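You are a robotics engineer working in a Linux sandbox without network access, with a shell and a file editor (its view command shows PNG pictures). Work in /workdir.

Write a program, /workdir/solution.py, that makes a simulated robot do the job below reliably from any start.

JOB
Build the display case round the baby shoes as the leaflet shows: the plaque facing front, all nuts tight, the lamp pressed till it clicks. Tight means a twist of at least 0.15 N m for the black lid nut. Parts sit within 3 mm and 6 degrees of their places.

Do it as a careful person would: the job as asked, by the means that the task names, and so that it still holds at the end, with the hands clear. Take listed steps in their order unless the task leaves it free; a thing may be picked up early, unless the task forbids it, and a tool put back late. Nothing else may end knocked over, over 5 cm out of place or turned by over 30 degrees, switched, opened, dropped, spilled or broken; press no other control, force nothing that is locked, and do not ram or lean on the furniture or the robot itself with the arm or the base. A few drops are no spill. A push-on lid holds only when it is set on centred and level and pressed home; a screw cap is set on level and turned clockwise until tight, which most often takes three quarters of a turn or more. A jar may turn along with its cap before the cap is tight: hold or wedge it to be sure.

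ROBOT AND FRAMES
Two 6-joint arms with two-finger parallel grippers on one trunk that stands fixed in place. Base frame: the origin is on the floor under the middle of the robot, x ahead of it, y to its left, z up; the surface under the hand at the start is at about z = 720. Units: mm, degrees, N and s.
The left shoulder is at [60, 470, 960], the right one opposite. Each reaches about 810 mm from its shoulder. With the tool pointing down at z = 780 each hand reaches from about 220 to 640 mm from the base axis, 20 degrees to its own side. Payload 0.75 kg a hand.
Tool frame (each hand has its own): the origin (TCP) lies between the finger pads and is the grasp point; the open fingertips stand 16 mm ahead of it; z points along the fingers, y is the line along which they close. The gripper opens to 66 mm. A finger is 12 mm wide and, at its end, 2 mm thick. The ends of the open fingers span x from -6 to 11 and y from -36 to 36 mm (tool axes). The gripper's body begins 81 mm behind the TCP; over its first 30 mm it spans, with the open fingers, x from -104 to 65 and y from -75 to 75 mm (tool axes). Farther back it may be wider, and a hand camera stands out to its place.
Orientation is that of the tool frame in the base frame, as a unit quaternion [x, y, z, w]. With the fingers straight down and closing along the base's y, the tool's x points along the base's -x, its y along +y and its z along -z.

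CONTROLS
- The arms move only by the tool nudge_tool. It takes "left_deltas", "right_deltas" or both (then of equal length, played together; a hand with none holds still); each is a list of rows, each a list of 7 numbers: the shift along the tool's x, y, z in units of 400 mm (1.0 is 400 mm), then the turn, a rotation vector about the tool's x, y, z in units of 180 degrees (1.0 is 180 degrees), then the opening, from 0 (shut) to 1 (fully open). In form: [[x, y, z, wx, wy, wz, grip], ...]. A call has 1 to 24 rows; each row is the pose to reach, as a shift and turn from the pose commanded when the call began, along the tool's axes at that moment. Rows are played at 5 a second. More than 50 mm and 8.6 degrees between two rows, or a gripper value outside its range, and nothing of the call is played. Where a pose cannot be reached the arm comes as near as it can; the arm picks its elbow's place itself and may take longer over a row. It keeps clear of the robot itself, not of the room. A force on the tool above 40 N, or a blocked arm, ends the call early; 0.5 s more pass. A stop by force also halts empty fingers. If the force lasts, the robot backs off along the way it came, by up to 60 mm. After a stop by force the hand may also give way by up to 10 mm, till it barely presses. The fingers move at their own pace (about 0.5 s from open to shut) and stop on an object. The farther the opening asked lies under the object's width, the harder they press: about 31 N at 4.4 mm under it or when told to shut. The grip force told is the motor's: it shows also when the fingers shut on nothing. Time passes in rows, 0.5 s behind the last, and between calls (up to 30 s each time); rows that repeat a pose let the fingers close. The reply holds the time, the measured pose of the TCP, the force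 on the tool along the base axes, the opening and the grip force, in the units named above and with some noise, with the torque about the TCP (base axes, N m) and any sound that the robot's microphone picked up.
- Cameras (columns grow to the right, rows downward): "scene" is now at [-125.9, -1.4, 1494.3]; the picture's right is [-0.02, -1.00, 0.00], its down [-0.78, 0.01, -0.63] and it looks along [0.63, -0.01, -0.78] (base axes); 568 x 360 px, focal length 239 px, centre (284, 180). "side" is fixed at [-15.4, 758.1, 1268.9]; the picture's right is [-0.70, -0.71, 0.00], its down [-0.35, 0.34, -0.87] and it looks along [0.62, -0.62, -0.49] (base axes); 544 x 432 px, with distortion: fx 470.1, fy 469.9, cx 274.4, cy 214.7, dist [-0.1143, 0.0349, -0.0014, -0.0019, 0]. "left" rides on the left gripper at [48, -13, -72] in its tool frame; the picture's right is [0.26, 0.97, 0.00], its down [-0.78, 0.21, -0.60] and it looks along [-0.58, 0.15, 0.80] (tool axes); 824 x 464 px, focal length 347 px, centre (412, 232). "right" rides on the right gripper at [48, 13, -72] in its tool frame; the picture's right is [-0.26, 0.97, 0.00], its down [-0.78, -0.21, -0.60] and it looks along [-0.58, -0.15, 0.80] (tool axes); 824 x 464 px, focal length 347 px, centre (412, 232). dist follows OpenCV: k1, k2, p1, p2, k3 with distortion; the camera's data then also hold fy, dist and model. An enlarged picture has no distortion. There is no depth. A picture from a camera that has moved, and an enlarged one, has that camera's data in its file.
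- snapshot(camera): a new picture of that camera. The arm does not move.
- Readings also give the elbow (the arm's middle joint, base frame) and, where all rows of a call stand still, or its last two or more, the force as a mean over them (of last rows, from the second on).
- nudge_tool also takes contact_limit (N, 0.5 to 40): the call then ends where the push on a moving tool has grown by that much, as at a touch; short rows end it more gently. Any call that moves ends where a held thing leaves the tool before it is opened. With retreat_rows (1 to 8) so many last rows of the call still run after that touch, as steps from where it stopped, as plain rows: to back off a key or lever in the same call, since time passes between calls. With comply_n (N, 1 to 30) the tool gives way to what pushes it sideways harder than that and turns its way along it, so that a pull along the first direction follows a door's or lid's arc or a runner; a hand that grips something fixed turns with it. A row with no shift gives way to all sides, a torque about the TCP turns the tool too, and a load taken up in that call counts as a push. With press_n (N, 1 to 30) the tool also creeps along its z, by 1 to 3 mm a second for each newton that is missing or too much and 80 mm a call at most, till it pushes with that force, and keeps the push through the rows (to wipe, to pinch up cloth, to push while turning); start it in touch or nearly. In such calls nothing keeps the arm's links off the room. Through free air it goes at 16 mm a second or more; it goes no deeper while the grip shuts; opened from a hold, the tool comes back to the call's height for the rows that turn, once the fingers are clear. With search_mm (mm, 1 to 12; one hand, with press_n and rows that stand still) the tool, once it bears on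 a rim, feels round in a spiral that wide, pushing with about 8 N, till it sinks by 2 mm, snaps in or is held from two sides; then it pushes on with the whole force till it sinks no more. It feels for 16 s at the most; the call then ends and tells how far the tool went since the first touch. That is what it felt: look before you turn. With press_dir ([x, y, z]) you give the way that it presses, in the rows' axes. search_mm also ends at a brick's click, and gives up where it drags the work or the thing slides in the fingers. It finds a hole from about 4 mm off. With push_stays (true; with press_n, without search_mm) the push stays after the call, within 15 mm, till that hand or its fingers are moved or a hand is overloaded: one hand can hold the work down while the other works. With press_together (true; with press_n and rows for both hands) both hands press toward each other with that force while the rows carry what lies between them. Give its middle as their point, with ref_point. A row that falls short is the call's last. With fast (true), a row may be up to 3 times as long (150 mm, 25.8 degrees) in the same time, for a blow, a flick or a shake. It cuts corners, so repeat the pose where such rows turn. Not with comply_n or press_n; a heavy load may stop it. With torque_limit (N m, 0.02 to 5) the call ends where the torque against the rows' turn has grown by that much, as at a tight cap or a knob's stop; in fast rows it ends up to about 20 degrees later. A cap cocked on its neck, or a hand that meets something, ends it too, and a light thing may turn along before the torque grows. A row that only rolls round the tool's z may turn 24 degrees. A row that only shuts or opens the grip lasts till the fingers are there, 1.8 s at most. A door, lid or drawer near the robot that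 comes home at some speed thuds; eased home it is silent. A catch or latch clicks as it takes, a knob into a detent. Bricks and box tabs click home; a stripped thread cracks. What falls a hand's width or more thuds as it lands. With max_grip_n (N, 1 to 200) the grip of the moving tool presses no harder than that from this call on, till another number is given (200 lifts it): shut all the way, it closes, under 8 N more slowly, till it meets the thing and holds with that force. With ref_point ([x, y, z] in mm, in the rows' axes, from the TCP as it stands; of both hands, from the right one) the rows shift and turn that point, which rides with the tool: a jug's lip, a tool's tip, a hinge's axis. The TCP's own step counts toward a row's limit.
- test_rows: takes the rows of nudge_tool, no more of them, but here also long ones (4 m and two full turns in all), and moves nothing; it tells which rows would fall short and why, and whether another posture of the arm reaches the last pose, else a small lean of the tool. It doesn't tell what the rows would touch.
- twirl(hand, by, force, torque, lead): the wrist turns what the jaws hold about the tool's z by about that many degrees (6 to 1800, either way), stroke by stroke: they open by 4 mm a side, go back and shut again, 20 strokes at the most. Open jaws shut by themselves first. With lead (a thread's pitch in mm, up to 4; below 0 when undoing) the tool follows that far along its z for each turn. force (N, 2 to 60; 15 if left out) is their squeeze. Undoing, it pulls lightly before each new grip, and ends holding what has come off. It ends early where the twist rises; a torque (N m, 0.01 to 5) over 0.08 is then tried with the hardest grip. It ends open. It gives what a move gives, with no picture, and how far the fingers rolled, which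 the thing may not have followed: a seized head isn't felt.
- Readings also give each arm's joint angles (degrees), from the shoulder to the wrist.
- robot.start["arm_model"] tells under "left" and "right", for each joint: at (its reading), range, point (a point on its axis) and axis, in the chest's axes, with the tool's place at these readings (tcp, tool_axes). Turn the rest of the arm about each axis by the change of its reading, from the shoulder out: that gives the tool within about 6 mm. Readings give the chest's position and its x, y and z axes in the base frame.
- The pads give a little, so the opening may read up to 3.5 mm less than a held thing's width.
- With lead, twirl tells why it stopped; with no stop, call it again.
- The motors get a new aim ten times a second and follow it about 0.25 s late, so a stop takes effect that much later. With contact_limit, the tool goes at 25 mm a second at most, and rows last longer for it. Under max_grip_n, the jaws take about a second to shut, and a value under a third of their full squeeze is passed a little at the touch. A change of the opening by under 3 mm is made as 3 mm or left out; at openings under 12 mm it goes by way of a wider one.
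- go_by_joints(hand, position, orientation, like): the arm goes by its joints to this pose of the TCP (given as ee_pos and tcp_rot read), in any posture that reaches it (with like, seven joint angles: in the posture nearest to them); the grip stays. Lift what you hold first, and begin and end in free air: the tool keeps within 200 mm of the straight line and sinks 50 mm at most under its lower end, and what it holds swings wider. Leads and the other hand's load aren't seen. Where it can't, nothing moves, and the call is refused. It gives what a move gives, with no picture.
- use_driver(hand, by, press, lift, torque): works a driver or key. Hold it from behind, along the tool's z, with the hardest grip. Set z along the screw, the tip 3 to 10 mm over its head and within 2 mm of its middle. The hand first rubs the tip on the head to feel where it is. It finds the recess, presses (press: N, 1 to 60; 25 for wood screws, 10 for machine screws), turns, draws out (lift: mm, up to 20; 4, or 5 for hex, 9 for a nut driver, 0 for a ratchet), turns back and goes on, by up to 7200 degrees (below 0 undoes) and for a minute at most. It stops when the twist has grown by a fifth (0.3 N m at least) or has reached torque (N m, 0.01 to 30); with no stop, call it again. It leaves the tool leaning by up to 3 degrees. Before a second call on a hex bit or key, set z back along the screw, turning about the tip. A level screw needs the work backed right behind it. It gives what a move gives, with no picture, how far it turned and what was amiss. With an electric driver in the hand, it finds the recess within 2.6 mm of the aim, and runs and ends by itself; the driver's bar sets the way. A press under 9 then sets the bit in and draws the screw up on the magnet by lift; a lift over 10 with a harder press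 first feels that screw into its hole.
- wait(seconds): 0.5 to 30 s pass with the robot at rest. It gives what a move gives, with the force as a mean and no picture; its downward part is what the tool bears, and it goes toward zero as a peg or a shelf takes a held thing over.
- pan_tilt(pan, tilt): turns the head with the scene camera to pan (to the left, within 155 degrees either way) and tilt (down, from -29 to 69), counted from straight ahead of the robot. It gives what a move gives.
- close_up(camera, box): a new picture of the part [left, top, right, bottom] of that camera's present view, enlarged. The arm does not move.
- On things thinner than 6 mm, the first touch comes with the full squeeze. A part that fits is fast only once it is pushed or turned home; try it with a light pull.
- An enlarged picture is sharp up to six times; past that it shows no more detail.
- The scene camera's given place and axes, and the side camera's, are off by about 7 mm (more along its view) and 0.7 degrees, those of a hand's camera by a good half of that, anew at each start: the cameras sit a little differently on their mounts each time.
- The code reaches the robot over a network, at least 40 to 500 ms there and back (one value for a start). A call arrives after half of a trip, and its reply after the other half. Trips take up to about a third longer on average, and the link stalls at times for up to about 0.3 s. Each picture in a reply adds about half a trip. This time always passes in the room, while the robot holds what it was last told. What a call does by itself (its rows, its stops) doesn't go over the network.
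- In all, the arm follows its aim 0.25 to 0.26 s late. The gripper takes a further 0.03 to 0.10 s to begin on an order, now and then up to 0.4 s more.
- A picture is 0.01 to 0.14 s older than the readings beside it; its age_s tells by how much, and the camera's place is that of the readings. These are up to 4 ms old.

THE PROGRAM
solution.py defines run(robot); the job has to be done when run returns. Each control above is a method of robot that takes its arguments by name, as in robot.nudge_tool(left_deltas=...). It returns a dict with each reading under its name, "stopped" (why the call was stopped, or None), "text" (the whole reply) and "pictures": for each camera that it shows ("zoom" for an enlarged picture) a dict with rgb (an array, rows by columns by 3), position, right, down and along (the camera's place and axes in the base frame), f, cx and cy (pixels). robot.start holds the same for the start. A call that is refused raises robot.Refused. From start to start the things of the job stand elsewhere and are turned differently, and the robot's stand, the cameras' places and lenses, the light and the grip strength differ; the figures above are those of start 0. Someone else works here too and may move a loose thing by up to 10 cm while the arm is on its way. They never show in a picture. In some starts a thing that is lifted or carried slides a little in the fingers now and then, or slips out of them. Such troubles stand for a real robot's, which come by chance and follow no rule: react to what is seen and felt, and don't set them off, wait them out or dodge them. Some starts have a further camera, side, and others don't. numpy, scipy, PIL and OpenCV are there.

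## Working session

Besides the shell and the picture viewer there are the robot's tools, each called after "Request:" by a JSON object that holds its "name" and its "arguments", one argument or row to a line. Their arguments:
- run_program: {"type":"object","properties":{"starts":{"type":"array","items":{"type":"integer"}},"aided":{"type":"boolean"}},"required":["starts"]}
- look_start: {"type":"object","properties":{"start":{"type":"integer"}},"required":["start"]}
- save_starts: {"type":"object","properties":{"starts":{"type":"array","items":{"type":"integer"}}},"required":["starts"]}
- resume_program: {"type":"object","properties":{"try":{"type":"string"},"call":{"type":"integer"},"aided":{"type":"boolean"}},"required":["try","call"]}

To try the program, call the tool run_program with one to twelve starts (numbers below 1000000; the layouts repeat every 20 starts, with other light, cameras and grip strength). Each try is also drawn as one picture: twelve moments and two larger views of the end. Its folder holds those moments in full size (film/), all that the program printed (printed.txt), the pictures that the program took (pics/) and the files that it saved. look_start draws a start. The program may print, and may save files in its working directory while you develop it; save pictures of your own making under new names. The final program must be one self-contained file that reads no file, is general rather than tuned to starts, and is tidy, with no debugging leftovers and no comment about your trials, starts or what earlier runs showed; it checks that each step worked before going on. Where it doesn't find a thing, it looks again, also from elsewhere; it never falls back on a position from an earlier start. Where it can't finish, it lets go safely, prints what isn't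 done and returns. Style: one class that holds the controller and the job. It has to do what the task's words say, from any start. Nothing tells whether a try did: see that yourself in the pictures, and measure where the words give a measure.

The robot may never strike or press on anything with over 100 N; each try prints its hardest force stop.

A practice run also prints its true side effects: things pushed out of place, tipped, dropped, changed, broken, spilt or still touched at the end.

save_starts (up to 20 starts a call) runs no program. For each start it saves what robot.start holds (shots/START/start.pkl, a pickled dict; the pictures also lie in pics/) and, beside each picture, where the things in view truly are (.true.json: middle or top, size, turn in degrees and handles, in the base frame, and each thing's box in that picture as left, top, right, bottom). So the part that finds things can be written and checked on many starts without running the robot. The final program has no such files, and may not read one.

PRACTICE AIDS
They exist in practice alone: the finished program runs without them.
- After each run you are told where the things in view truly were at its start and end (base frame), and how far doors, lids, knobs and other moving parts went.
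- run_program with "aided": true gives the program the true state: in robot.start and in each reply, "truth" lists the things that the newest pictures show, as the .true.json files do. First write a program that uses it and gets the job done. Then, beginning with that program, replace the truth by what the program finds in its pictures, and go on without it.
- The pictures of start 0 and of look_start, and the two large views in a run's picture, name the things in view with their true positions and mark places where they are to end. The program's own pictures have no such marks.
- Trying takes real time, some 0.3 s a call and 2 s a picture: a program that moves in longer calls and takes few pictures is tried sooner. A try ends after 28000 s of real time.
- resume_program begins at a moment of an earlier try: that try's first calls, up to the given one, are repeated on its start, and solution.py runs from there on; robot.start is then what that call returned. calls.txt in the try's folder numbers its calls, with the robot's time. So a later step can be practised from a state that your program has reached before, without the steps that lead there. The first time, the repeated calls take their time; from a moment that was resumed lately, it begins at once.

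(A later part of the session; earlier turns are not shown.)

Request:
{"name": "run_program", "arguments": {
  "starts": [340,341,342,343,344,345,346,347,348,349,350,351]
}}

```text
start 340: the program ran to its end; ended at 2166 s after 1291 calls; force stops 0; side effects: none; picture: runs/027_start340/film.png
truly, at the start (base frame, mm): baby shoe middle [503.0, -135.0, 754.0], turned -90.0 degrees; baby shoe middle [425.0, -135.0, 754.0], turned -90.0 degrees; cedar cube middle [548.0, -289.0, 742.0], turned 58.0 degrees; brass plaque middle [498.0, -265.0, 746.0], turned -90.0 degrees; grooved corner post middle [645.0, 190.0, 771.0], turned -90.0 degrees; grooved corner post middle [645.0, 130.0, 771.0], turned -90.0 degrees; grooved corner post middle [645.0, 70.0, 771.0], turned -90.0 degrees; grooved corner post middle [645.0, 10.0, 771.0], turned -90.0 degrees; green back panel middle [668.0, -170.0, 768.0], turned -90.0 degrees; long clear pane middle [633.0, -170.0, 768.0], turned -90.0 degrees; short clear pane middle [598.0, -170.0, 768.0], turned -90.0 degrees; short clear pane middle [563.0, -170.0, 768.0], turned -90.0 degrees; clear case lid middle [578.0, 380.0, 751.0], turned -90.0 degrees; black lid nut middle [428.0, 492.0, 736.0], turned -90.0 degrees; black lid nut middle [428.0, 439.0, 736.0], turned -90.0 degrees; black lid nut middle [428.0, 386.0, 736.0], turned -90.0 degrees
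truly, at the end (base frame, mm): baby shoe middle [468.0, 123.0, 772.0], turned -91.0 degrees; baby shoe middle [530.0, 121.0, 772.0], turned -92.0 degrees; cedar cube middle [523.0, 25.0, 756.0], turned -1.0 degrees; brass plaque middle [460.0, 27.0, 760.0], turned -92.0 degrees; grooved corner post middle [571.0, 199.0, 788.0], turned 178.0 degrees; grooved corner post middle [424.0, -6.0, 788.0], turned -92.0 degrees; grooved corner post middle [564.0, -11.0, 788.0], turned -91.0 degrees; grooved corner post middle [431.0, 203.0, 788.0], turned -2.0 degrees; green back panel middle [567.0, 94.0, 790.0], turned -92.0 degrees; long clear pane middle [428.0, 99.0, 790.0], turned -92.0 degrees; short clear pane middle [494.0, -9.0, 790.0], turned 178.0 degrees; short clear pane middle [501.0, 201.0, 790.0], turned -2.0 degrees; clear case lid middle [497.0, 97.0, 837.0], turned -92.0 degrees; black lid nut middle [431.0, 204.0, 839.0], turned -151.0 degrees; black lid nut middle [424.0, -6.0, 839.0], turned -26.0 degrees; black lid nut middle [564.0, -11.0, 839.0], turned 24.0 degrees
Setback: the plaque slipped out of the fingers.
Setback: the nut is not where it was.
The display case is built.

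start 341: the program ran to its end; ended at 2612 s after 1561 calls; force stops 0; side effects: none; picture: runs/027_start341/film.png
truly, at the start (base frame, mm): baby shoe middle [353.0, -335.0, 754.0], turned -90.0 degrees; baby shoe middle [275.0, -335.0, 754.0], turned -90.0 degrees; cedar cube middle [312.0, -487.0, 742.0], turned -80.0 degrees; brass plaque middle [348.0, -465.0, 746.0], turned -90.0 degrees; grooved corner post middle [495.0, -10.0, 771.0], turned -90.0 degrees; grooved corner post middle [495.0, -70.0, 771.0], turned -90.0 degrees; grooved corner post middle [495.0, -130.0, 771.0], turned -90.0 degrees; grooved corner post middle [495.0, -190.0, 771.0], turned -90.0 degrees; green back panel middle [518.0, -370.0, 768.0], turned -90.0 degrees; long clear pane middle [483.0, -370.0, 768.0], turned -90.0 degrees; short clear pane middle [448.0, -370.0, 768.0], turned -90.0 degrees; short clear pane middle [413.0, -370.0, 768.0], turned -90.0 degrees; clear case lid middle [428.0, 180.0, 751.0], turned -90.0 degrees; black lid nut middle [278.0, 292.0, 736.0], turned -90.0 degrees; black lid nut middle [278.0, 239.0, 736.0], turned -90.0 degrees; black lid nut middle [278.0, 186.0, 736.0], turned -90.0 degrees
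truly, at the end (base frame, mm): baby shoe middle [317.0, -72.0, 773.0], turned -91.0 degrees; baby shoe middle [380.0, -75.0, 772.0], turned -91.0 degrees; cedar cube middle [376.0, -171.0, 756.0], turned -1.0 degrees; brass plaque middle [312.0, -171.0, 760.0], turned -91.0 degrees; grooved corner post middle [280.0, 5.0, 788.0], turned 179.0 degrees; grooved corner post middle [278.0, -205.0, 788.0], turned 89.0 degrees; grooved corner post middle [419.0, 4.0, 788.0], turned -90.0 degrees; grooved corner post middle [417.0, -206.0, 788.0], turned -91.0 degrees; green back panel middle [418.0, -101.0, 790.0], turned -91.0 degrees; long clear pane middle [279.0, -99.0, 790.0], turned -91.0 degrees; short clear pane middle [347.0, -205.0, 790.0], turned 179.0 degrees; short clear pane middle [349.0, 4.0, 790.0], turned 179.0 degrees; clear case lid middle [348.0, -100.0, 837.0], turned 90.0 degrees; black lid nut middle [419.0, 4.0, 839.0], turned -32.0 degrees; black lid nut middle [612.0, -51.0, 730.0], turned 162.0 degrees; black lid nut middle [277.0, -205.0, 839.0], turned -84.0 degrees
Setback: the shoe is not where it was.
Setback: the fingers missed the nut.
Setback: the left arm does not reach that far.
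Setback: the nut is not where it was.
Setback: no nut is found within reach.
Setback: no nut is found within reach.
Setback: no nut is found within reach.
Setback: no nut is found within reach.
Setback: no nut is found within reach.
Setback: no nut is found within reach.
Setback: no nut is found within reach.
Giving up: no nut is found within reach.
Not done: nut, lamp.

start 342: the program ran to its end; ended at 1568 s after 1095 calls; force stops 0; side effects: none; picture: runs/027_start342/film.png
truly, at the start (base frame, mm): baby shoe middle [403.0, -135.0, 754.0], turned -90.0 degrees; baby shoe middle [325.0, -135.0, 754.0], turned -90.0 degrees; cedar cube middle [512.0, -348.0, 732.0], turned -161.0 degrees; brass plaque middle [398.0, -265.0, 746.0], turned -90.0 degrees; grooved corner post middle [545.0, 190.0, 771.0], turned -90.0 degrees; grooved corner post middle [545.0, 130.0, 771.0], turned -90.0 degrees; grooved corner post middle [545.0, 70.0, 771.0], turned -90.0 degrees; grooved corner post middle [545.0, 10.0, 771.0], turned -90.0 degrees; green back panel middle [568.0, -170.0, 768.0], turned -90.0 degrees; long clear pane middle [533.0, -170.0, 768.0], turned -90.0 degrees; short clear pane middle [498.0, -170.0, 768.0], turned -90.0 degrees; short clear pane middle [463.0, -170.0, 768.0], turned -90.0 degrees; clear case lid middle [478.0, 380.0, 751.0], turned -90.0 degrees; black lid nut middle [312.0, 496.0, 736.0], turned -107.0 degrees; black lid nut middle [328.0, 439.0, 736.0], turned -90.0 degrees; black lid nut middle [328.0, 386.0, 736.0], turned -90.0 degrees
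truly, at the end (base frame, mm): baby shoe middle [365.0, 128.0, 772.0], turned -90.0 degrees; baby shoe middle [428.0, 128.0, 772.0], turned -90.0 degrees; cedar cube middle [425.0, 31.0, 756.0], turned -125.0 degrees; brass plaque middle [362.0, 30.0, 760.0], turned -90.0 degrees; grooved corner post middle [468.0, -3.0, 788.0], turned -90.0 degrees; grooved corner post middle [467.0, 206.0, 788.0], turned 90.0 degrees; grooved corner post middle [328.0, -4.0, 788.0], turned -90.0 degrees; grooved corner post middle [327.0, 206.0, 788.0], turned 90.0 degrees; green back panel middle [468.0, 101.0, 790.0], turned -90.0 degrees; long clear pane middle [327.0, 101.0, 790.0], turned -90.0 degrees; short clear pane middle [398.0, -3.0, 790.0], turned 0.0 degrees; short clear pane middle [397.0, 206.0, 790.0], turned -180.0 degrees; clear case lid middle [397.0, 101.0, 837.0], turned -90.0 degrees; black lid nut middle [327.0, 206.0, 839.0], turned -172.0 degrees; black lid nut middle [328.0, -4.0, 839.0], turned -172.0 degrees; black lid nut middle [467.0, 206.0, 839.0], turned -132.0 degrees
The display case is built.

start 343: the program ran to its end; ended at 1520 s after 1100 calls; force stops 0; side effects: none; picture: runs/027_start343/film.png
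truly, at the start (base frame, mm): baby shoe middle [437.0, -237.0, 754.0], turned 88.0 degrees; baby shoe middle [375.0, -235.0, 754.0], turned -90.0 degrees; cedar cube middle [510.0, -446.0, 732.0], turned 17.0 degrees; brass plaque middle [448.0, -365.0, 746.0], turned -90.0 degrees; grooved corner post middle [595.0, 90.0, 771.0], turned -90.0 degrees; grooved corner post middle [595.0, 30.0, 771.0], turned -90.0 degrees; grooved corner post middle [595.0, -30.0, 771.0], turned -90.0 degrees; grooved corner post middle [595.0, -90.0, 771.0], turned -90.0 degrees; green back panel middle [618.0, -270.0, 768.0], turned -90.0 degrees; long clear pane middle [583.0, -270.0, 768.0], turned -90.0 degrees; short clear pane middle [548.0, -270.0, 768.0], turned -90.0 degrees; short clear pane middle [513.0, -270.0, 768.0], turned -90.0 degrees; clear case lid middle [528.0, 280.0, 751.0], turned -90.0 degrees; black lid nut middle [378.0, 392.0, 736.0], turned -90.0 degrees; black lid nut middle [378.0, 339.0, 736.0], turned -90.0 degrees; black lid nut middle [378.0, 286.0, 736.0], turned -90.0 degrees
truly, at the end (base frame, mm): baby shoe middle [481.0, 27.0, 772.0], turned -91.0 degrees; baby shoe middle [417.0, 28.0, 772.0], turned -90.0 degrees; cedar cube middle [475.0, -71.0, 756.0], turned -1.0 degrees; brass plaque middle [409.0, -70.0, 760.0], turned -91.0 degrees; grooved corner post middle [520.0, 104.0, 788.0], turned 179.0 degrees; grooved corner post middle [376.0, -104.0, 788.0], turned 179.0 degrees; grooved corner post middle [379.0, 106.0, 788.0], turned -1.0 degrees; grooved corner post middle [516.0, -106.0, 788.0], turned -1.0 degrees; green back panel middle [518.0, -1.0, 790.0], turned -91.0 degrees; long clear pane middle [377.0, 1.0, 790.0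], turned -91.0 degrees; short clear pane middle [446.0, -104.0, 790.0], turned 179.0 degrees; short clear pane middle [450.0, 105.0, 790.0], turned -1.0 degrees; clear case lid middle [448.0, 0.0, 837.0], turned 89.0 degrees; black lid nut middle [376.0, -103.0, 839.0], turned -2.0 degrees; black lid nut middle [380.0, 107.0, 839.0], turned -58.0 degrees; black lid nut middle [520.0, 104.0, 839.0], turned 7.0 degrees
The display case is built.

start 344: the program ran to its end; ended at 1599 s after 1153 calls; force stops 0; side effects: none; picture: runs/027_start344/film.png
truly, at the start (base frame, mm): baby shoe middle [403.0, -185.0, 754.0], turned -90.0 degrees; baby shoe middle [325.0, -185.0, 754.0], turned -90.0 degrees; cedar cube middle [345.0, -338.0, 742.0], turned 73.0 degrees; brass plaque middle [398.0, -315.0, 746.0], turned -90.0 degrees; grooved corner post middle [545.0, 140.0, 771.0], turned -90.0 degrees; grooved corner post middle [545.0, 80.0, 771.0], turned -90.0 degrees; grooved corner post middle [545.0, 20.0, 771.0], turned -90.0 degrees; grooved corner post middle [545.0, -40.0, 771.0], turned -90.0 degrees; green back panel middle [568.0, -220.0, 768.0], turned -90.0 degrees; long clear pane middle [533.0, -220.0, 768.0], turned -90.0 degrees; short clear pane middle [498.0, -220.0, 768.0], turned -90.0 degrees; short clear pane middle [463.0, -220.0, 768.0], turned -90.0 degrees; clear case lid middle [478.0, 330.0, 751.0], turned -90.0 degrees; black lid nut middle [328.0, 442.0, 736.0], turned -90.0 degrees; black lid nut middle [328.0, 389.0, 736.0], turned -90.0 degrees; black lid nut middle [313.0, 333.0, 736.0], turned 171.0 degrees
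truly, at the end (base frame, mm): baby shoe middle [366.0, 79.0, 772.0], turned -90.0 degrees; baby shoe middle [431.0, 78.0, 772.0], turned -90.0 degrees; cedar cube middle [425.0, -19.0, 756.0], turned -90.0 degrees; brass plaque middle [362.0, -19.0, 760.0], turned -90.0 degrees; grooved corner post middle [467.0, -54.0, 788.0], turned -88.0 degrees; grooved corner post middle [468.0, 156.0, 788.0], turned 0.0 degrees; grooved corner post middle [328.0, 157.0, 788.0], turned 90.0 degrees; grooved corner post middle [327.0, -54.0, 788.0], turned -91.0 degrees; green back panel middle [467.0, 51.0, 790.0], turned -90.0 degrees; long clear pane middle [327.0, 51.0, 790.0], turned 90.0 degrees; short clear pane middle [397.0, -54.0, 790.0], turned 180.0 degrees; short clear pane middle [398.0, 156.0, 790.0], turned 180.0 degrees; clear case lid middle [398.0, 51.0, 837.0], turned -90.0 degrees; black lid nut middle [328.0, 156.0, 839.0], turned -176.0 degrees; black lid nut middle [327.0, -54.0, 839.0], turned 49.0 degrees; black lid nut middle [467.0, -54.0, 839.0], turned -78.0 degrees
The display case is built.

start 345: the program ran to its end; ended at 1524 s after 1107 calls; force stops 0; side effects: none; picture: runs/027_start345/film.png
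truly, at the start (base frame, mm): baby shoe middle [403.0, -235.0, 754.0], turned -90.0 degrees; baby shoe middle [325.0, -235.0, 754.0], turned -90.0 degrees; cedar cube middle [453.0, -402.0, 742.0], turned 21.0 degrees; brass plaque middle [398.0, -365.0, 746.0], turned -90.0 degrees; grooved corner post middle [545.0, 90.0, 771.0], turned -90.0 degrees; grooved corner post middle [545.0, 30.0, 771.0], turned -90.0 degrees; grooved corner post middle [545.0, -30.0, 771.0], turned -90.0 degrees; grooved corner post middle [545.0, -90.0, 771.0], turned -90.0 degrees; green back panel middle [568.0, -270.0, 768.0], turned -90.0 degrees; long clear pane middle [533.0, -270.0, 768.0], turned -90.0 degrees; short clear pane middle [498.0, -270.0, 768.0], turned -90.0 degrees; short clear pane middle [463.0, -270.0, 768.0], turned -90.0 degrees; clear case lid middle [478.0, 280.0, 751.0], turned -90.0 degrees; black lid nut middle [325.0, 373.0, 736.0], turned -90.0 degrees; black lid nut middle [328.0, 339.0, 736.0], turned -90.0 degrees; black lid nut middle [322.0, 300.0, 736.0], turned -135.0 degrees
truly, at the end (base frame, mm): baby shoe middle [362.0, 28.0, 772.0], turned -91.0 degrees; baby shoe middle [426.0, 27.0, 772.0], turned -91.0 degrees; cedar cube middle [420.0, -71.0, 756.0], turned 89.0 degrees; brass plaque middle [357.0, -70.0, 760.0], turned -91.0 degrees; grooved corner post middle [465.0, 104.0, 788.0], turned 179.0 degrees; grooved corner post middle [325.0, 106.0, 788.0], turned 89.0 degrees; grooved corner post middle [322.0, -104.0, 788.0], turned 179.0 degrees; grooved corner post middle [462.0, -106.0, 788.0], turned -2.0 degrees; green back panel middle [463.0, 0.0, 790.0], turned -91.0 degrees; long clear pane middle [323.0, 1.0, 790.0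], turned -91.0 degrees; short clear pane middle [392.0, -104.0, 790.0], turned 179.0 degrees; short clear pane middle [394.0, 106.0, 790.0], turned -1.0 degrees; clear case lid middle [394.0, 0.0, 837.0], turned 89.0 degrees; black lid nut middle [462.0, -106.0, 839.0], turned 66.0 degrees; black lid nut middle [325.0, 106.0, 839.0], turned -145.0 degrees; black lid nut middle [322.0, -104.0, 839.0], turned -97.0 degrees
Setback: the cube is not where it was.
The display case is built.

start 346: the program ran to its end; ended at 1555 s after 1102 calls; force stops 0; side effects: none; picture: runs/027_start346/film.png
truly, at the start (base frame, mm): baby shoe middle [453.0, -285.0, 754.0], turned -90.0 degrees; baby shoe middle [375.0, -285.0, 754.0], turned -90.0 degrees; cedar cube middle [577.0, -454.0, 742.0], turned -31.0 degrees; brass plaque middle [448.0, -415.0, 746.0], turned -90.0 degrees; grooved corner post middle [595.0, 40.0, 771.0], turned -90.0 degrees; grooved corner post middle [595.0, -20.0, 771.0], turned -90.0 degrees; grooved corner post middle [595.0, -80.0, 771.0], turned -90.0 degrees; grooved corner post middle [595.0, -140.0, 771.0], turned -90.0 degrees; green back panel middle [618.0, -320.0, 768.0], turned -90.0 degrees; long clear pane middle [583.0, -320.0, 768.0], turned -90.0 degrees; short clear pane middle [548.0, -320.0, 768.0], turned -90.0 degrees; short clear pane middle [513.0, -320.0, 768.0], turned -90.0 degrees; clear case lid middle [528.0, 230.0, 751.0], turned -90.0 degrees; black lid nut middle [378.0, 342.0, 736.0], turned -90.0 degrees; black lid nut middle [378.0, 289.0, 736.0], turned -90.0 degrees; black lid nut middle [380.0, 223.0, 736.0], turned 134.0 degrees
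truly, at the end (base frame, mm): baby shoe middle [410.0, -26.0, 772.0], turned -91.0 degrees; baby shoe middle [476.0, -25.0, 772.0], turned -91.0 degrees; cedar cube middle [470.0, -124.0, 756.0], turned -91.0 degrees; brass plaque middle [406.0, -122.0, 760.0], turned -91.0 degrees; grooved corner post middle [516.0, 52.0, 788.0], turned 179.0 degrees; grooved corner post middle [375.0, 54.0, 788.0], turned -92.0 degrees; grooved corner post middle [371.0, -156.0, 788.0], turned 90.0 degrees; grooved corner post middle [511.0, -158.0, 788.0], turned -1.0 degrees; green back panel middle [513.0, -53.0, 790.0], turned -91.0 degrees; long clear pane middle [373.0, -51.0, 790.0], turned -91.0 degrees; short clear pane middle [442.0, -156.0, 790.0], turned 179.0 degrees; short clear pane middle [446.0, 53.0, 790.0], turned 179.0 degrees; clear case lid middle [444.0, -53.0, 837.0], turned -91.0 degrees; black lid nut middle [515.0, 52.0, 839.0], turned 60.0 degrees; black lid nut middle [511.0, -158.0, 839.0], turned -86.0 degrees; black lid nut middle [371.0, -155.0, 839.0], turned -115.0 degrees
Setback: the nut does not sit in its place.
The display case is built.

start 347: the program ran to its end; ended at 1952 s after 1124 calls; force stops 0; side effects: none; picture: runs/027_start347/film.png
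truly, at the start (base frame, mm): baby shoe middle [353.0, -185.0, 754.0], turned -90.0 degrees; baby shoe middle [275.0, -185.0, 754.0], turned -90.0 degrees; cedar cube middle [290.0, -386.0, 736.0], turned 158.0 degrees; brass plaque middle [348.0, -315.0, 746.0], turned -90.0 degrees; grooved corner post middle [495.0, 140.0, 771.0], turned -90.0 degrees; grooved corner post middle [495.0, 80.0, 771.0], turned -90.0 degrees; grooved corner post middle [495.0, 20.0, 771.0], turned -90.0 degrees; grooved corner post middle [495.0, -40.0, 771.0], turned -90.0 degrees; green back panel middle [518.0, -220.0, 768.0], turned -90.0 degrees; long clear pane middle [483.0, -220.0, 768.0], turned -90.0 degrees; short clear pane middle [448.0, -220.0, 768.0], turned -90.0 degrees; short clear pane middle [413.0, -220.0, 768.0], turned -90.0 degrees; clear case lid middle [428.0, 330.0, 751.0], turned -90.0 degrees; black lid nut middle [288.0, 454.0, 736.0], turned 76.0 degrees; black lid nut middle [278.0, 389.0, 736.0], turned -90.0 degrees; black lid nut middle [276.0, 349.0, 736.0], turned 57.0 degrees
truly, at the end (base frame, mm): baby shoe middle [315.0, 76.0, 772.0], turned -90.0 degrees; baby shoe middle [379.0, 76.0, 772.0], turned -90.0 degrees; cedar cube middle [375.0, -20.0, 756.0], turned -90.0 degrees; brass plaque middle [311.0, -21.0, 760.0], turned -91.0 degrees; grooved corner post middle [417.0, 155.0, 788.0], turned -90.0 degrees; grooved corner post middle [278.0, -55.0, 788.0], turned -180.0 degrees; grooved corner post middle [277.0, 155.0, 788.0], turned 90.0 degrees; grooved corner post middle [418.0, -54.0, 788.0], turned -90.0 degrees; green back panel middle [418.0, 51.0, 790.0], turned -90.0 degrees; long clear pane middle [277.0, 50.0, 790.0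], turned -90.0 degrees; short clear pane middle [348.0, -54.0, 790.0], turned -180.0 degrees; short clear pane middle [347.0, 155.0, 790.0], turned -180.0 degrees; clear case lid middle [347.0, 50.0, 837.0], turned -90.0 degrees; black lid nut middle [277.0, -55.0, 839.0], turned -143.0 degrees; black lid nut middle [277.0, 155.0, 839.0], turned -174.0 degrees; black lid nut middle [417.0, -55.0, 839.0], turned 147.0 degrees
Setback: the shoe does not sit in its place.
The display case is built.

start 348: the program ran to its end; ended at 1565 s after 1163 calls; force stops 0; side effects: none; picture: runs/027_start348/film.png
truly, at the start (base frame, mm): baby shoe middle [453.0, -235.0, 754.0], turned -90.0 degrees; baby shoe middle [375.0, -235.0, 754.0], turned -90.0 degrees; cedar cube middle [365.0, -439.0, 732.0], turned -27.0 degrees; brass plaque middle [448.0, -365.0, 746.0], turned -90.0 degrees; grooved corner post middle [595.0, 90.0, 771.0], turned -90.0 degrees; grooved corner post middle [595.0, 30.0, 771.0], turned -90.0 degrees; grooved corner post middle [595.0, -30.0, 771.0], turned -90.0 degrees; grooved corner post middle [595.0, -90.0, 771.0], turned -90.0 degrees; green back panel middle [618.0, -270.0, 768.0], turned -90.0 degrees; long clear pane middle [583.0, -270.0, 768.0], turned -90.0 degrees; short clear pane middle [548.0, -270.0, 768.0], turned -90.0 degrees; short clear pane middle [513.0, -270.0, 768.0], turned -90.0 degrees; clear case lid middle [528.0, 280.0, 751.0], turned -90.0 degrees; black lid nut middle [378.0, 392.0, 736.0], turned -90.0 degrees; black lid nut middle [378.0, 339.0, 736.0], turned -90.0 degrees; black lid nut middle [378.0, 286.0, 736.0], turned -90.0 degrees
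truly, at the end (base frame, mm): baby shoe middle [416.0, 27.0, 772.0], turned -90.0 degrees; baby shoe middle [481.0, 26.0, 774.0], turned -91.0 degrees; cedar cube middle [475.0, -71.0, 756.0], turned -91.0 degrees; brass plaque middle [411.0, -71.0, 760.0], turned -91.0 degrees; grooved corner post middle [519.0, 104.0, 788.0], turned 179.0 degrees; grooved corner post middle [377.0, -105.0, 788.0], turned 179.0 degrees; grooved corner post middle [379.0, 105.0, 788.0], turned 0.0 degrees; grooved corner post middle [517.0, -106.0, 788.0], turned -1.0 degrees; green back panel middle [518.0, -1.0, 790.0], turned -91.0 degrees; long clear pane middle [378.0, 0.0, 790.0], turned -91.0 degrees; short clear pane middle [447.0, -105.0, 790.0], turned 180.0 degrees; short clear pane middle [450.0, 105.0, 790.0], turned -1.0 degrees; clear case lid middle [448.0, 0.0, 837.0], turned 90.0 degrees; black lid nut middle [519.0, 104.0, 839.0], turned -12.0 degrees; black lid nut middle [379.0, 105.0, 839.0], turned -142.0 degrees; black lid nut middle [377.0, -105.0, 839.0], turned -60.0 degrees
The display case is built.

start 349: the program ran to its end; ended at 1512 s after 1071 calls; force stops 0; side effects: none; picture: runs/027_start349/film.png
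truly, at the start (base frame, mm): baby shoe middle [353.0, -235.0, 754.0], turned -90.0 degrees; baby shoe middle [275.0, -235.0, 754.0], turned -90.0 degrees; cedar cube middle [448.0, -407.0, 742.0], turned -135.0 degrees; brass plaque middle [348.0, -365.0, 746.0], turned -90.0 degrees; grooved corner post middle [495.0, 90.0, 771.0], turned -90.0 degrees; grooved corner post middle [495.0, 30.0, 771.0], turned -90.0 degrees; grooved corner post middle [495.0, -30.0, 771.0], turned -90.0 degrees; grooved corner post middle [495.0, -90.0, 771.0], turned -90.0 degrees; green back panel middle [518.0, -270.0, 768.0], turned -90.0 degrees; long clear pane middle [483.0, -270.0, 768.0], turned -90.0 degrees; short clear pane middle [448.0, -270.0, 768.0], turned -90.0 degrees; short clear pane middle [413.0, -270.0, 768.0], turned -90.0 degrees; clear case lid middle [428.0, 280.0, 751.0], turned -90.0 degrees; black lid nut middle [278.0, 392.0, 736.0], turned -90.0 degrees; black lid nut middle [278.0, 339.0, 736.0], turned -90.0 degrees; black lid nut middle [280.0, 299.0, 736.0], turned -177.0 degrees
truly, at the end (base frame, mm): baby shoe middle [314.0, 26.0, 772.0], turned -90.0 degrees; baby shoe middle [379.0, 25.0, 772.0], turned -91.0 degrees; cedar cube middle [374.0, -72.0, 756.0], turned -90.0 degrees; brass plaque middle [310.0, -72.0, 760.0], turned -90.0 degrees; grooved corner post middle [418.0, 104.0, 788.0], turned 90.0 degrees; grooved corner post middle [278.0, 105.0, 788.0], turned 90.0 degrees; grooved corner post middle [276.0, -105.0, 788.0], turned 89.0 degrees; grooved corner post middle [417.0, -106.0, 788.0], turned 89.0 degrees; green back panel middle [418.0, -1.0, 790.0], turned 89.0 degrees; long clear pane middle [278.0, 0.0, 790.0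], turned -90.0 degrees; short clear pane middle [347.0, -105.0, 790.0], turned 179.0 degrees; short clear pane middle [348.0, 104.0, 790.0], turned 179.0 degrees; clear case lid middle [348.0, 0.0, 837.0], turned -91.0 degrees; black lid nut middle [416.0, -106.0, 839.0], turned 2.0 degrees; black lid nut middle [278.0, 105.0, 839.0], turned -147.0 degrees; black lid nut middle [276.0, -105.0, 839.0], turned -120.0 degrees
The display case is built.

start 350: the program ran to its end; ended at 1411 s after 1049 calls; force stops 0; side effects: none; picture: runs/027_start350/film.png
truly, at the start (base frame, mm): baby shoe middle [403.0, -185.0, 754.0], turned -90.0 degrees; baby shoe middle [325.0, -185.0, 754.0], turned -90.0 degrees; cedar cube middle [464.0, -97.0, 742.0], turned -174.0 degrees; brass plaque middle [398.0, -315.0, 746.0], turned -90.0 degrees; grooved corner post middle [545.0, 140.0, 771.0], turned -90.0 degrees; grooved corner post middle [545.0, 80.0, 771.0], turned -90.0 degrees; grooved corner post middle [545.0, 20.0, 771.0], turned -90.0 degrees; grooved corner post middle [545.0, -40.0, 771.0], turned -90.0 degrees; green back panel middle [568.0, -220.0, 768.0], turned -90.0 degrees; long clear pane middle [533.0, -220.0, 768.0], turned -90.0 degrees; short clear pane middle [498.0, -220.0, 768.0], turned -90.0 degrees; short clear pane middle [463.0, -220.0, 768.0], turned -90.0 degrees; clear case lid middle [478.0, 330.0, 751.0], turned -90.0 degrees; black lid nut middle [346.0, 428.0, 736.0], turned -22.0 degrees; black lid nut middle [328.0, 389.0, 736.0], turned -90.0 degrees; black lid nut middle [330.0, 346.0, 736.0], turned -11.0 degrees
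truly, at the end (base frame, mm): baby shoe middle [367.0, 78.0, 774.0], turned -91.0 degrees; baby shoe middle [430.0, 78.0, 772.0], turned -91.0 degrees; cedar cube middle [425.0, -20.0, 756.0], turned 90.0 degrees; brass plaque middle [361.0, -20.0, 760.0], turned -90.0 degrees; grooved corner post middle [467.0, -54.0, 788.0], turned -90.0 degrees; grooved corner post middle [469.0, 155.0, 788.0], turned 0.0 degrees; grooved corner post middle [329.0, 157.0, 788.0], turned 90.0 degrees; grooved corner post middle [327.0, -53.0, 788.0], turned -91.0 degrees; green back panel middle [468.0, 50.0, 790.0], turned -91.0 degrees; long clear pane middle [328.0, 52.0, 790.0], turned 90.0 degrees; short clear pane middle [397.0, -54.0, 790.0], turned 179.0 degrees; short clear pane middle [398.0, 156.0, 790.0], turned 179.0 degrees; clear case lid middle [398.0, 51.0, 837.0], turned -90.0 degrees; black lid nut middle [469.0, 156.0, 839.0], turned -85.0 degrees; black lid nut middle [327.0, -53.0, 839.0], turned -28.0 degrees; black lid nut middle [467.0, -54.0, 839.0], turned 100.0 degrees
The display case is built.

start 351: the program ran to its end; ended at 1696 s after 1279 calls; force stops 0; side effects: none; picture: runs/027_start351/film.png
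truly, at the start (base frame, mm): baby shoe middle [403.0, -235.0, 754.0], turned -90.0 degrees; baby shoe middle [325.0, -235.0, 754.0], turned -90.0 degrees; cedar cube middle [421.0, -451.0, 732.0], turned 123.0 degrees; brass plaque middle [398.0, -365.0, 746.0], turned -90.0 degrees; grooved corner post middle [545.0, 90.0, 771.0], turned -90.0 degrees; grooved corner post middle [545.0, 30.0, 771.0], turned -90.0 degrees; grooved corner post middle [545.0, -30.0, 771.0], turned -90.0 degrees; grooved corner post middle [545.0, -90.0, 771.0], turned -90.0 degrees; green back panel middle [568.0, -270.0, 768.0], turned -90.0 degrees; long clear pane middle [533.0, -270.0, 768.0], turned -90.0 degrees; short clear pane middle [498.0, -270.0, 768.0], turned -90.0 degrees; short clear pane middle [463.0, -270.0, 768.0], turned -90.0 degrees; clear case lid middle [478.0, 280.0, 751.0], turned -90.0 degrees; black lid nut middle [328.0, 392.0, 736.0], turned -90.0 degrees; black lid nut middle [319.0, 329.0, 736.0], turned -155.0 degrees; black lid nut middle [328.0, 286.0, 736.0], turned -90.0 degrees
truly, at the end (base frame, mm): baby shoe middle [364.0, 25.0, 772.0], turned -91.0 degrees; baby shoe middle [428.0, 26.0, 772.0], turned -91.0 degrees; cedar cube middle [424.0, -72.0, 756.0], turned 166.0 degrees; brass plaque middle [360.0, -72.0, 760.0], turned -91.0 degrees; grooved corner post middle [468.0, 104.0, 788.0], turned 180.0 degrees; grooved corner post middle [327.0, 105.0, 788.0], turned -1.0 degrees; grooved corner post middle [326.0, -105.0, 788.0], turned 89.0 degrees; grooved corner post middle [466.0, -106.0, 788.0], turned -1.0 degrees; green back panel middle [467.0, -1.0, 790.0], turned -90.0 degrees; long clear pane middle [327.0, 0.0,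 790.0], turned -90.0 degrees; short clear pane middle [396.0, -105.0, 790.0], turned 180.0 degrees; short clear pane middle [398.0, 104.0, 790.0], turned 180.0 degrees; clear case lid middle [396.0, 0.0, 837.0], turned -90.0 degrees; black lid nut middle [466.0, -106.0, 839.0], turned -25.0 degrees; black lid nut middle [326.0, -105.0, 839.0], turned -19.0 degrees; black lid nut middle [327.0, 105.0, 839.0], turned -142.0 degrees
Setback: the cube is not where it was.
The display case is built.
```

View /workdir/runs/027_start341/film.png

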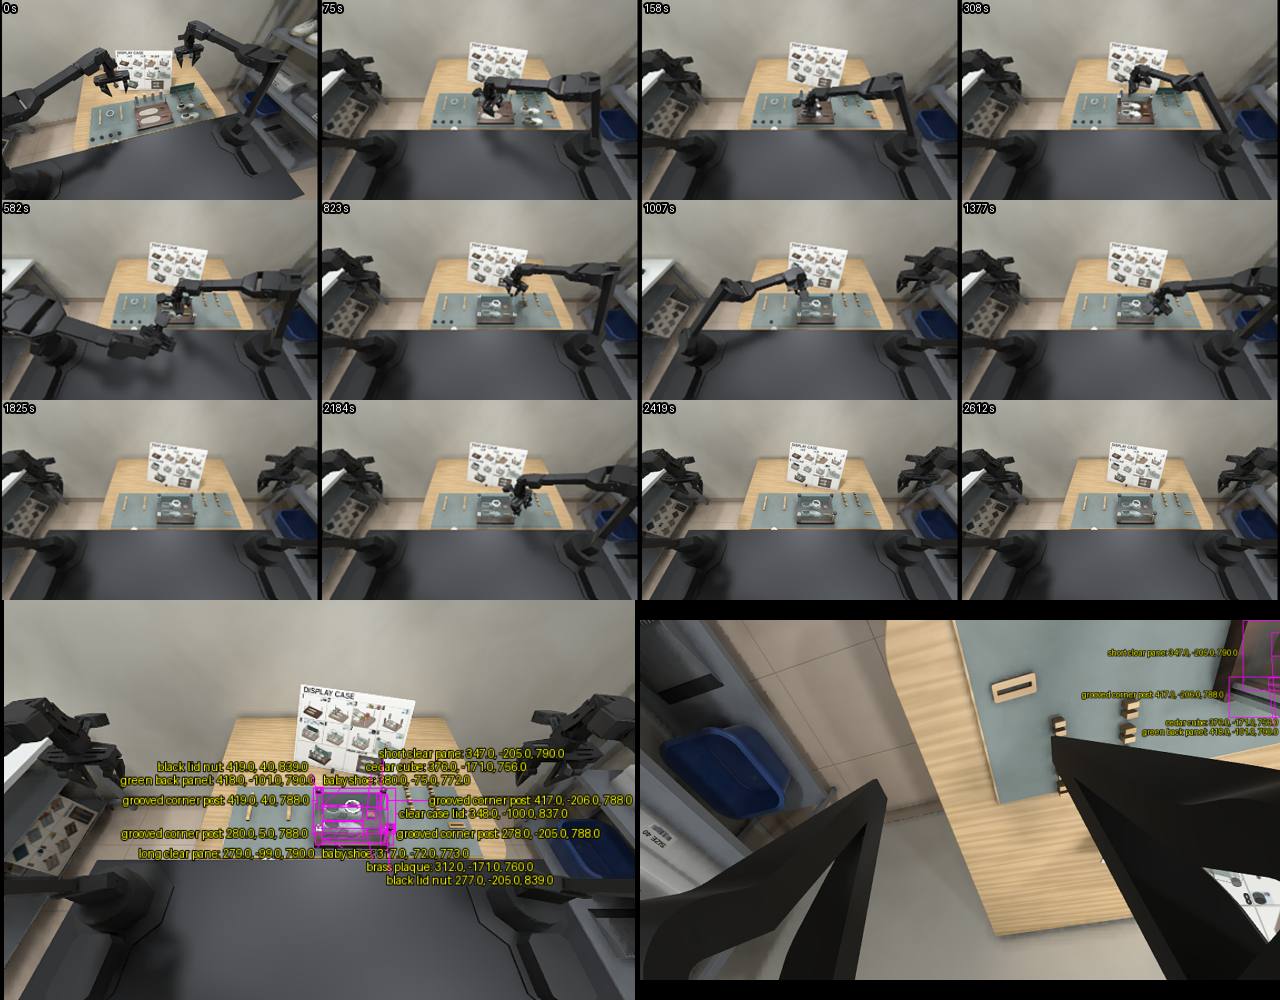

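```bash
cd /workdir && ls runs/027_start341 runs/027_start341/film; ls runs/027_start341/pics | wc -l; head -5 runs/027_start341/calls.txt; grep -nE "heard|stopped|reach" runs/027_start341/calls.txt | head -60
```

```text
runs/027_start341:
calls.txt
film
film.png
pics
printed.txt
solution.py

runs/027_start341/film:
00_0s.png
01_75s.png
02_158s.png
03_308s.png
04_582s.png
05_823s.png
06_1007s.png
07_1377s.png
08_1825s.png
09_2184s.png
10_2419s.png
11_2612s.png
1226
1 1.3 s pan_tilt
2 1.4 s snapshot
3 3.5 s go_by_joints
4 5.1 s go_by_joints
5 5.2 s snapshot
```

```bash
cd /workdir && cat runs/027_start341/printed.txt; ls runs/027_start341/pics | sed -n '1,10p'; awk '$2>880 && $2<1250' runs/027_start341/calls.txt | awk '{printf "%s:%s:%s ", $1,$2,substr($4,1,5)}'; echo; cat dev/sheet.py
```

```text
Setback: the shoe is not where it was.
Setback: the fingers missed the nut.
Setback: the left arm does not reach that far.
Setback: the nut is not where it was.
Setback: no nut is found within reach.
Setback: no nut is found within reach.
Setback: no nut is found within reach.
Setback: no nut is found within reach.
Setback: no nut is found within reach.
Setback: no nut is found within reach.
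Setback: no nut is found within reach.
Giving up: no nut is found within reach.
Not done: nut, lamp.
000_left.json
000_left.png
000_right.json
000_right.png
000_scene.json
000_scene.png
000_side.json
000_side.png
002_scene.json
002_scene.png
743:880.6:nudge 744:881.4:nudge 745:881.5:close 746:881.7:snaps 747:883.4:nudge 748:883.5:close 749:883.7:snaps 750:884.6:nudge 751:885.4:nudge 752:886.9:nudge 753:887.8:nudge 754:888.6:nudge 755:890.0:nudge 756:891.0:nudge 757:892.0:nudge 758:893.0:nudge 759:894.2:nudge 760:895.4:nudge 761:895.5:close 762:895.7:snaps 763:900.2:nudge 764:904.6:nudge 765:904.7:snaps 766:906.1:nudge 767:906.2:snaps 768:907.3:nudge 769:908.5:nudge 770:909.3:nudge 771:910.1:nudge 772:911.1:nudge 773:912.3:nudge 774:916.9:nudge 775:918.1:nudge 776:923.0:nudge 777:923.1:snaps 778:924.1:nudge 779:924.9:nudge 780:925.7:nudge 781:926.9:nudge 782:931.5:nudge 783:932.9:nudge 784:937.7:nudge 785:937.8:snaps 786:938.8:nudge 787:940.0:nudge 788:941.6:nudge 789:943.0:nudge 790:943.1:close 791:947.9:nudge 792:948.0:close 793:951.9:nudge 794:952.0:snaps 795:955.9:nudge 796:956.0:snaps 797:956.2:close 798:956.3:close 799:956.5:close 800:956.6:close 801:956.8:close 802:957.0:close 803:968.2:nudge 804:968.3:snaps 805:969.9:nudge 806:970.0:snaps 807:971.1:nudge 808:972.1:nudge 809:973.3:nudge 810:974.9:nudge 811:975.0:snaps 812:980.0:nudge 813:981.1:nudge 814:981.2:close 815:981.4:snaps 816:983.1:nudge 817:983.2:close 818:983.4:snaps 819:984.4:nudge 820:985.4:nudge 821:986.8:nudge 822:987.6:nudge 823:988.4:nudge 824:989.8:nudge 825:990.6:nudge 826:991.4:nudge 827:992.8:nudge 828:993.6:nudge 829:994.4:nudge 830:995.8:nudge 831:995.9:close 832:996.1:snaps 833:997.0:nudge 834:997.8:nudge 835:999.2:nudge 836:1000.0:nudge 837:1000.8:nudge 838:1002.2:nudge 839:1003.0:nudge 840:1003.9:nudge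 841:1005.3:nudge 842:1006.2:nudge 843:1007.0:nudge 844:1008.5:nudge 845:1008.5:close 846:1008.7:snaps 847:1010.0:nudge 848:1010.1:close 849:1013.1:nudge 850:1014.4:nudge 851:1014.5:close 852:1014.7:snaps 853:1016.0:nudge 854:1017.4:nudge 855:1017.5:close 856:1017.7:snaps 857:1018.9:nudge 858:1020.1:nudge 859:1021.5:nudge 860:1022.7:nudge 861:1022.9:close 862:1023.0:snaps 863:1023.2:close 864:1029.7:nudge 865:1031.1:nudge 866:1036.0:nudge 867:1038.0:nudge 868:1038.0:snaps 869:1039.8:nudge 870:1039.9:snaps 871:1041.0:nudge 872:1042.0:nudge 873:1043.2:nudge 874:1044.8:nudge 875:1045.0:snaps 876:1049.9:nudge 877:1050.7:nudge 878:1050.9:close 879:1051.1:snaps 880:1052.6:nudge 881:1052.7:close 882:1052.9:snaps 883:1053.8:nudge 884:1054.6:nudge 885:1056.1:nudge 886:1056.9:nudge 887:1057.7:nudge 888:1059.1:nudge 889:1059.9:nudge 890:1060.7:nudge 891:1062.1:nudge 892:1062.9:nudge 893:1063.7:nudge 894:1065.1:nudge 895:1065.2:close 896:1065.4:snaps 897:1066.6:nudge 898:1067.6:nudge 899:1068.8:nudge 900:1070.0:nudge 901:1071.4:nudge 902:1071.5:close 903:1071.7:snaps 904:1073.8:nudge 905:1073.9:snaps 906:1075.2:nudge 907:1075.3:snaps 908:1076.6:nudge 909:1077.6:nudge 910:1078.8:nudge 911:1081.2:nudge 912:1082.4:nudge 913:1084.8:nudge 914:1084.9:snaps 915:1085.9:nudge 916:1086.9:nudge 917:1088.1:nudge 918:1090.5:nudge 919:1091.7:nudge 920:1094.3:nudge 921:1094.4:snaps 922:1095.7:nudge 923:1098.2:nudge 924:1099.3:nudge 925:1101.8:nudge 926:1101.9:snaps 927:1103.2:nudge 928:1105.6:nudge 929:1106.6:nudge 930:1109.0:nudge 931:1109.1:snaps 932:1110.4:nudge 933:1112.8:nudge 934:1114.0:nudge 935:1116.5:nudge 936:1116.6:snaps 937:1117.9:nudge 938:1120.3:nudge 939:1121.5:nudge 940:1124.0:nudge 941:1124.1:snaps 942:1125.0:nudge 943:1126.3:nudge 944:1128.7:nudge 945:1129.9:nudge 946:1132.5:nudge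 947:1132.6:snaps 948:1133.9:nudge 949:1136.3:nudge 950:1137.5:nudge 951:1140.0:nudge 952:1140.1:snaps 953:1141.4:nudge 954:1143.8:nudge 955:1144.8:nudge 956:1147.2:nudge 957:1147.3:snaps 958:1148.6:nudge 959:1151.0:nudge 960:1152.3:nudge 961:1154.7:nudge 962:1154.8:snaps 963:1156.1:nudge 964:1158.5:nudge 965:1159.7:nudge 966:1162.1:nudge 967:1162.2:snaps 968:1163.5:nudge 969:1165.9:nudge 970:1167.1:nudge 971:1169.5:nudge 972:1169.7:snaps 973:1170.6:nudge 974:1171.4:nudge 975:1172.6:nudge 976:1175.0:nudge 977:1176.2:nudge 978:1178.6:nudge 979:1178.7:snaps 980:1180.0:nudge 981:1182.5:nudge 982:1183.8:nudge 983:1186.3:nudge 984:1186.4:snaps 985:1187.3:nudge 986:1188.1:nudge 987:1189.4:nudge 988:1191.8:nudge 989:1193.0:nudge 990:1195.6:nudge 991:1195.7:snaps 992:1197.0:nudge 993:1199.4:nudge 994:1200.6:nudge 995:1203.0:nudge 996:1203.1:snaps 997:1204.4:nudge 998:1208.0:nudge 999:1209.2:nudge 1000:1211.7:nudge 1001:1211.8:snaps 1002:1213.1:nudge 1003:1215.5:nudge 1004:1216.7:nudge 1005:1219.1:nudge 1006:1219.2:snaps 1007:1220.5:nudge 1008:1222.9:nudge 1009:1224.1:nudge 1010:1226.5:nudge 1011:1226.7:snaps 1012:1228.0:nudge 1013:1230.4:nudge 1014:1231.4:nudge 1015:1233.8:nudge 1016:1233.9:snaps 1017:1234.8:nudge 1018:1236.0:nudge 1019:1238.4:nudge 1020:1239.6:nudge 1021:1242.1:nudge 1022:1242.2:snaps 1023:1243.5:nudge 1024:1246.8:nudge 1025:1248.0:nudge 1026:1249.5:nudge 1027:1249.7:close 1028:1249.9:snaps 
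"""python3 dev/sheet.py out.jpg run_dir n1 n2 ... [-c cols] [-s scale] [-r] (raw pics)"""
import sys,cv2,numpy as np,glob,os
a=sys.argv[1:]; cols=2; sc=1.0; raw=False; crop=None
if '-c' in a: i=a.index('-c'); cols=int(a[i+1]); del a[i:i+2]
if '-s' in a: i=a.index('-s'); sc=float(a[i+1]); del a[i:i+2]
if '-x' in a: i=a.index('-x'); crop=list(map(int,a[i+1].split(','))); del a[i:i+2]
if '-r' in a: raw=True; a.remove('-r')
out=a[0]; d=None; ims=[]
for t in a[1:]:
    if not t.isdigit(): d=glob.glob(t+'*')[0] if not os.path.isdir(t) else t; continue
    f=f'{d}/ov/{int(t):04d}.jpg'
    if raw or not os.path.exists(f): f=sorted(glob.glob(f'{d}/pics/{int(t):03d}_*.png')+glob.glob(f'{d}/pics/{int(t):04d}_*.png'))[0]
    im=cv2.imread(f)
    if crop: im=im[crop[1]:crop[3],crop[0]:crop[2]]
    im=cv2.resize(im,None,fx=sc,fy=sc,interpolation=cv2.INTER_CUBIC); cv2.putText(im,d[-3:]+':'+t,(4,im.shape[0]-8),0,.6,(0,255,255),2); ims.append(im)
h=max(i.shape[0] for i in ims); w=max(i.shape[1] for i in ims)
ims=[np.pad(i,((0,h-i.shape[0]),(0,w-i.shape[1]),(0,0))) for i in ims]
while len(ims)%cols: ims.append(np.zeros_like(ims[0]))
cv2.imwrite(out,np.vstack([np.hstack(ims[i:i+cols]) for i in range(0,len(ims),cols)]),[1,90])
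```

```bash
cd /workdir && python3 dev/sheet.py /tmp/a.jpg runs/027_start341 811 814 815 817 818 831 832 845 846 851 852 855 856 861 862 -c 3 -s 0.62 -r
```

```text
Traceback (most recent call last):
  File "/workdir/dev/sheet.py", line 12, in <module>
    if raw or not os.path.exists(f): f=sorted(glob.glob(f'{d}/pics/{int(t):03d}_*.png')+glob.glob(f'{d}/pics/{int(t):04d}_*.png'))[0]
                                       ~~~~~~~~~~~~~~~~~~~~~~~~~~~~~~~~~~~~~~~~~~~~~~~~~~~~~~~~~~~~~~~~~~~~~~~~~~~~~~~~~~~~~~~~~~~^^^
IndexError: list index out of range
```

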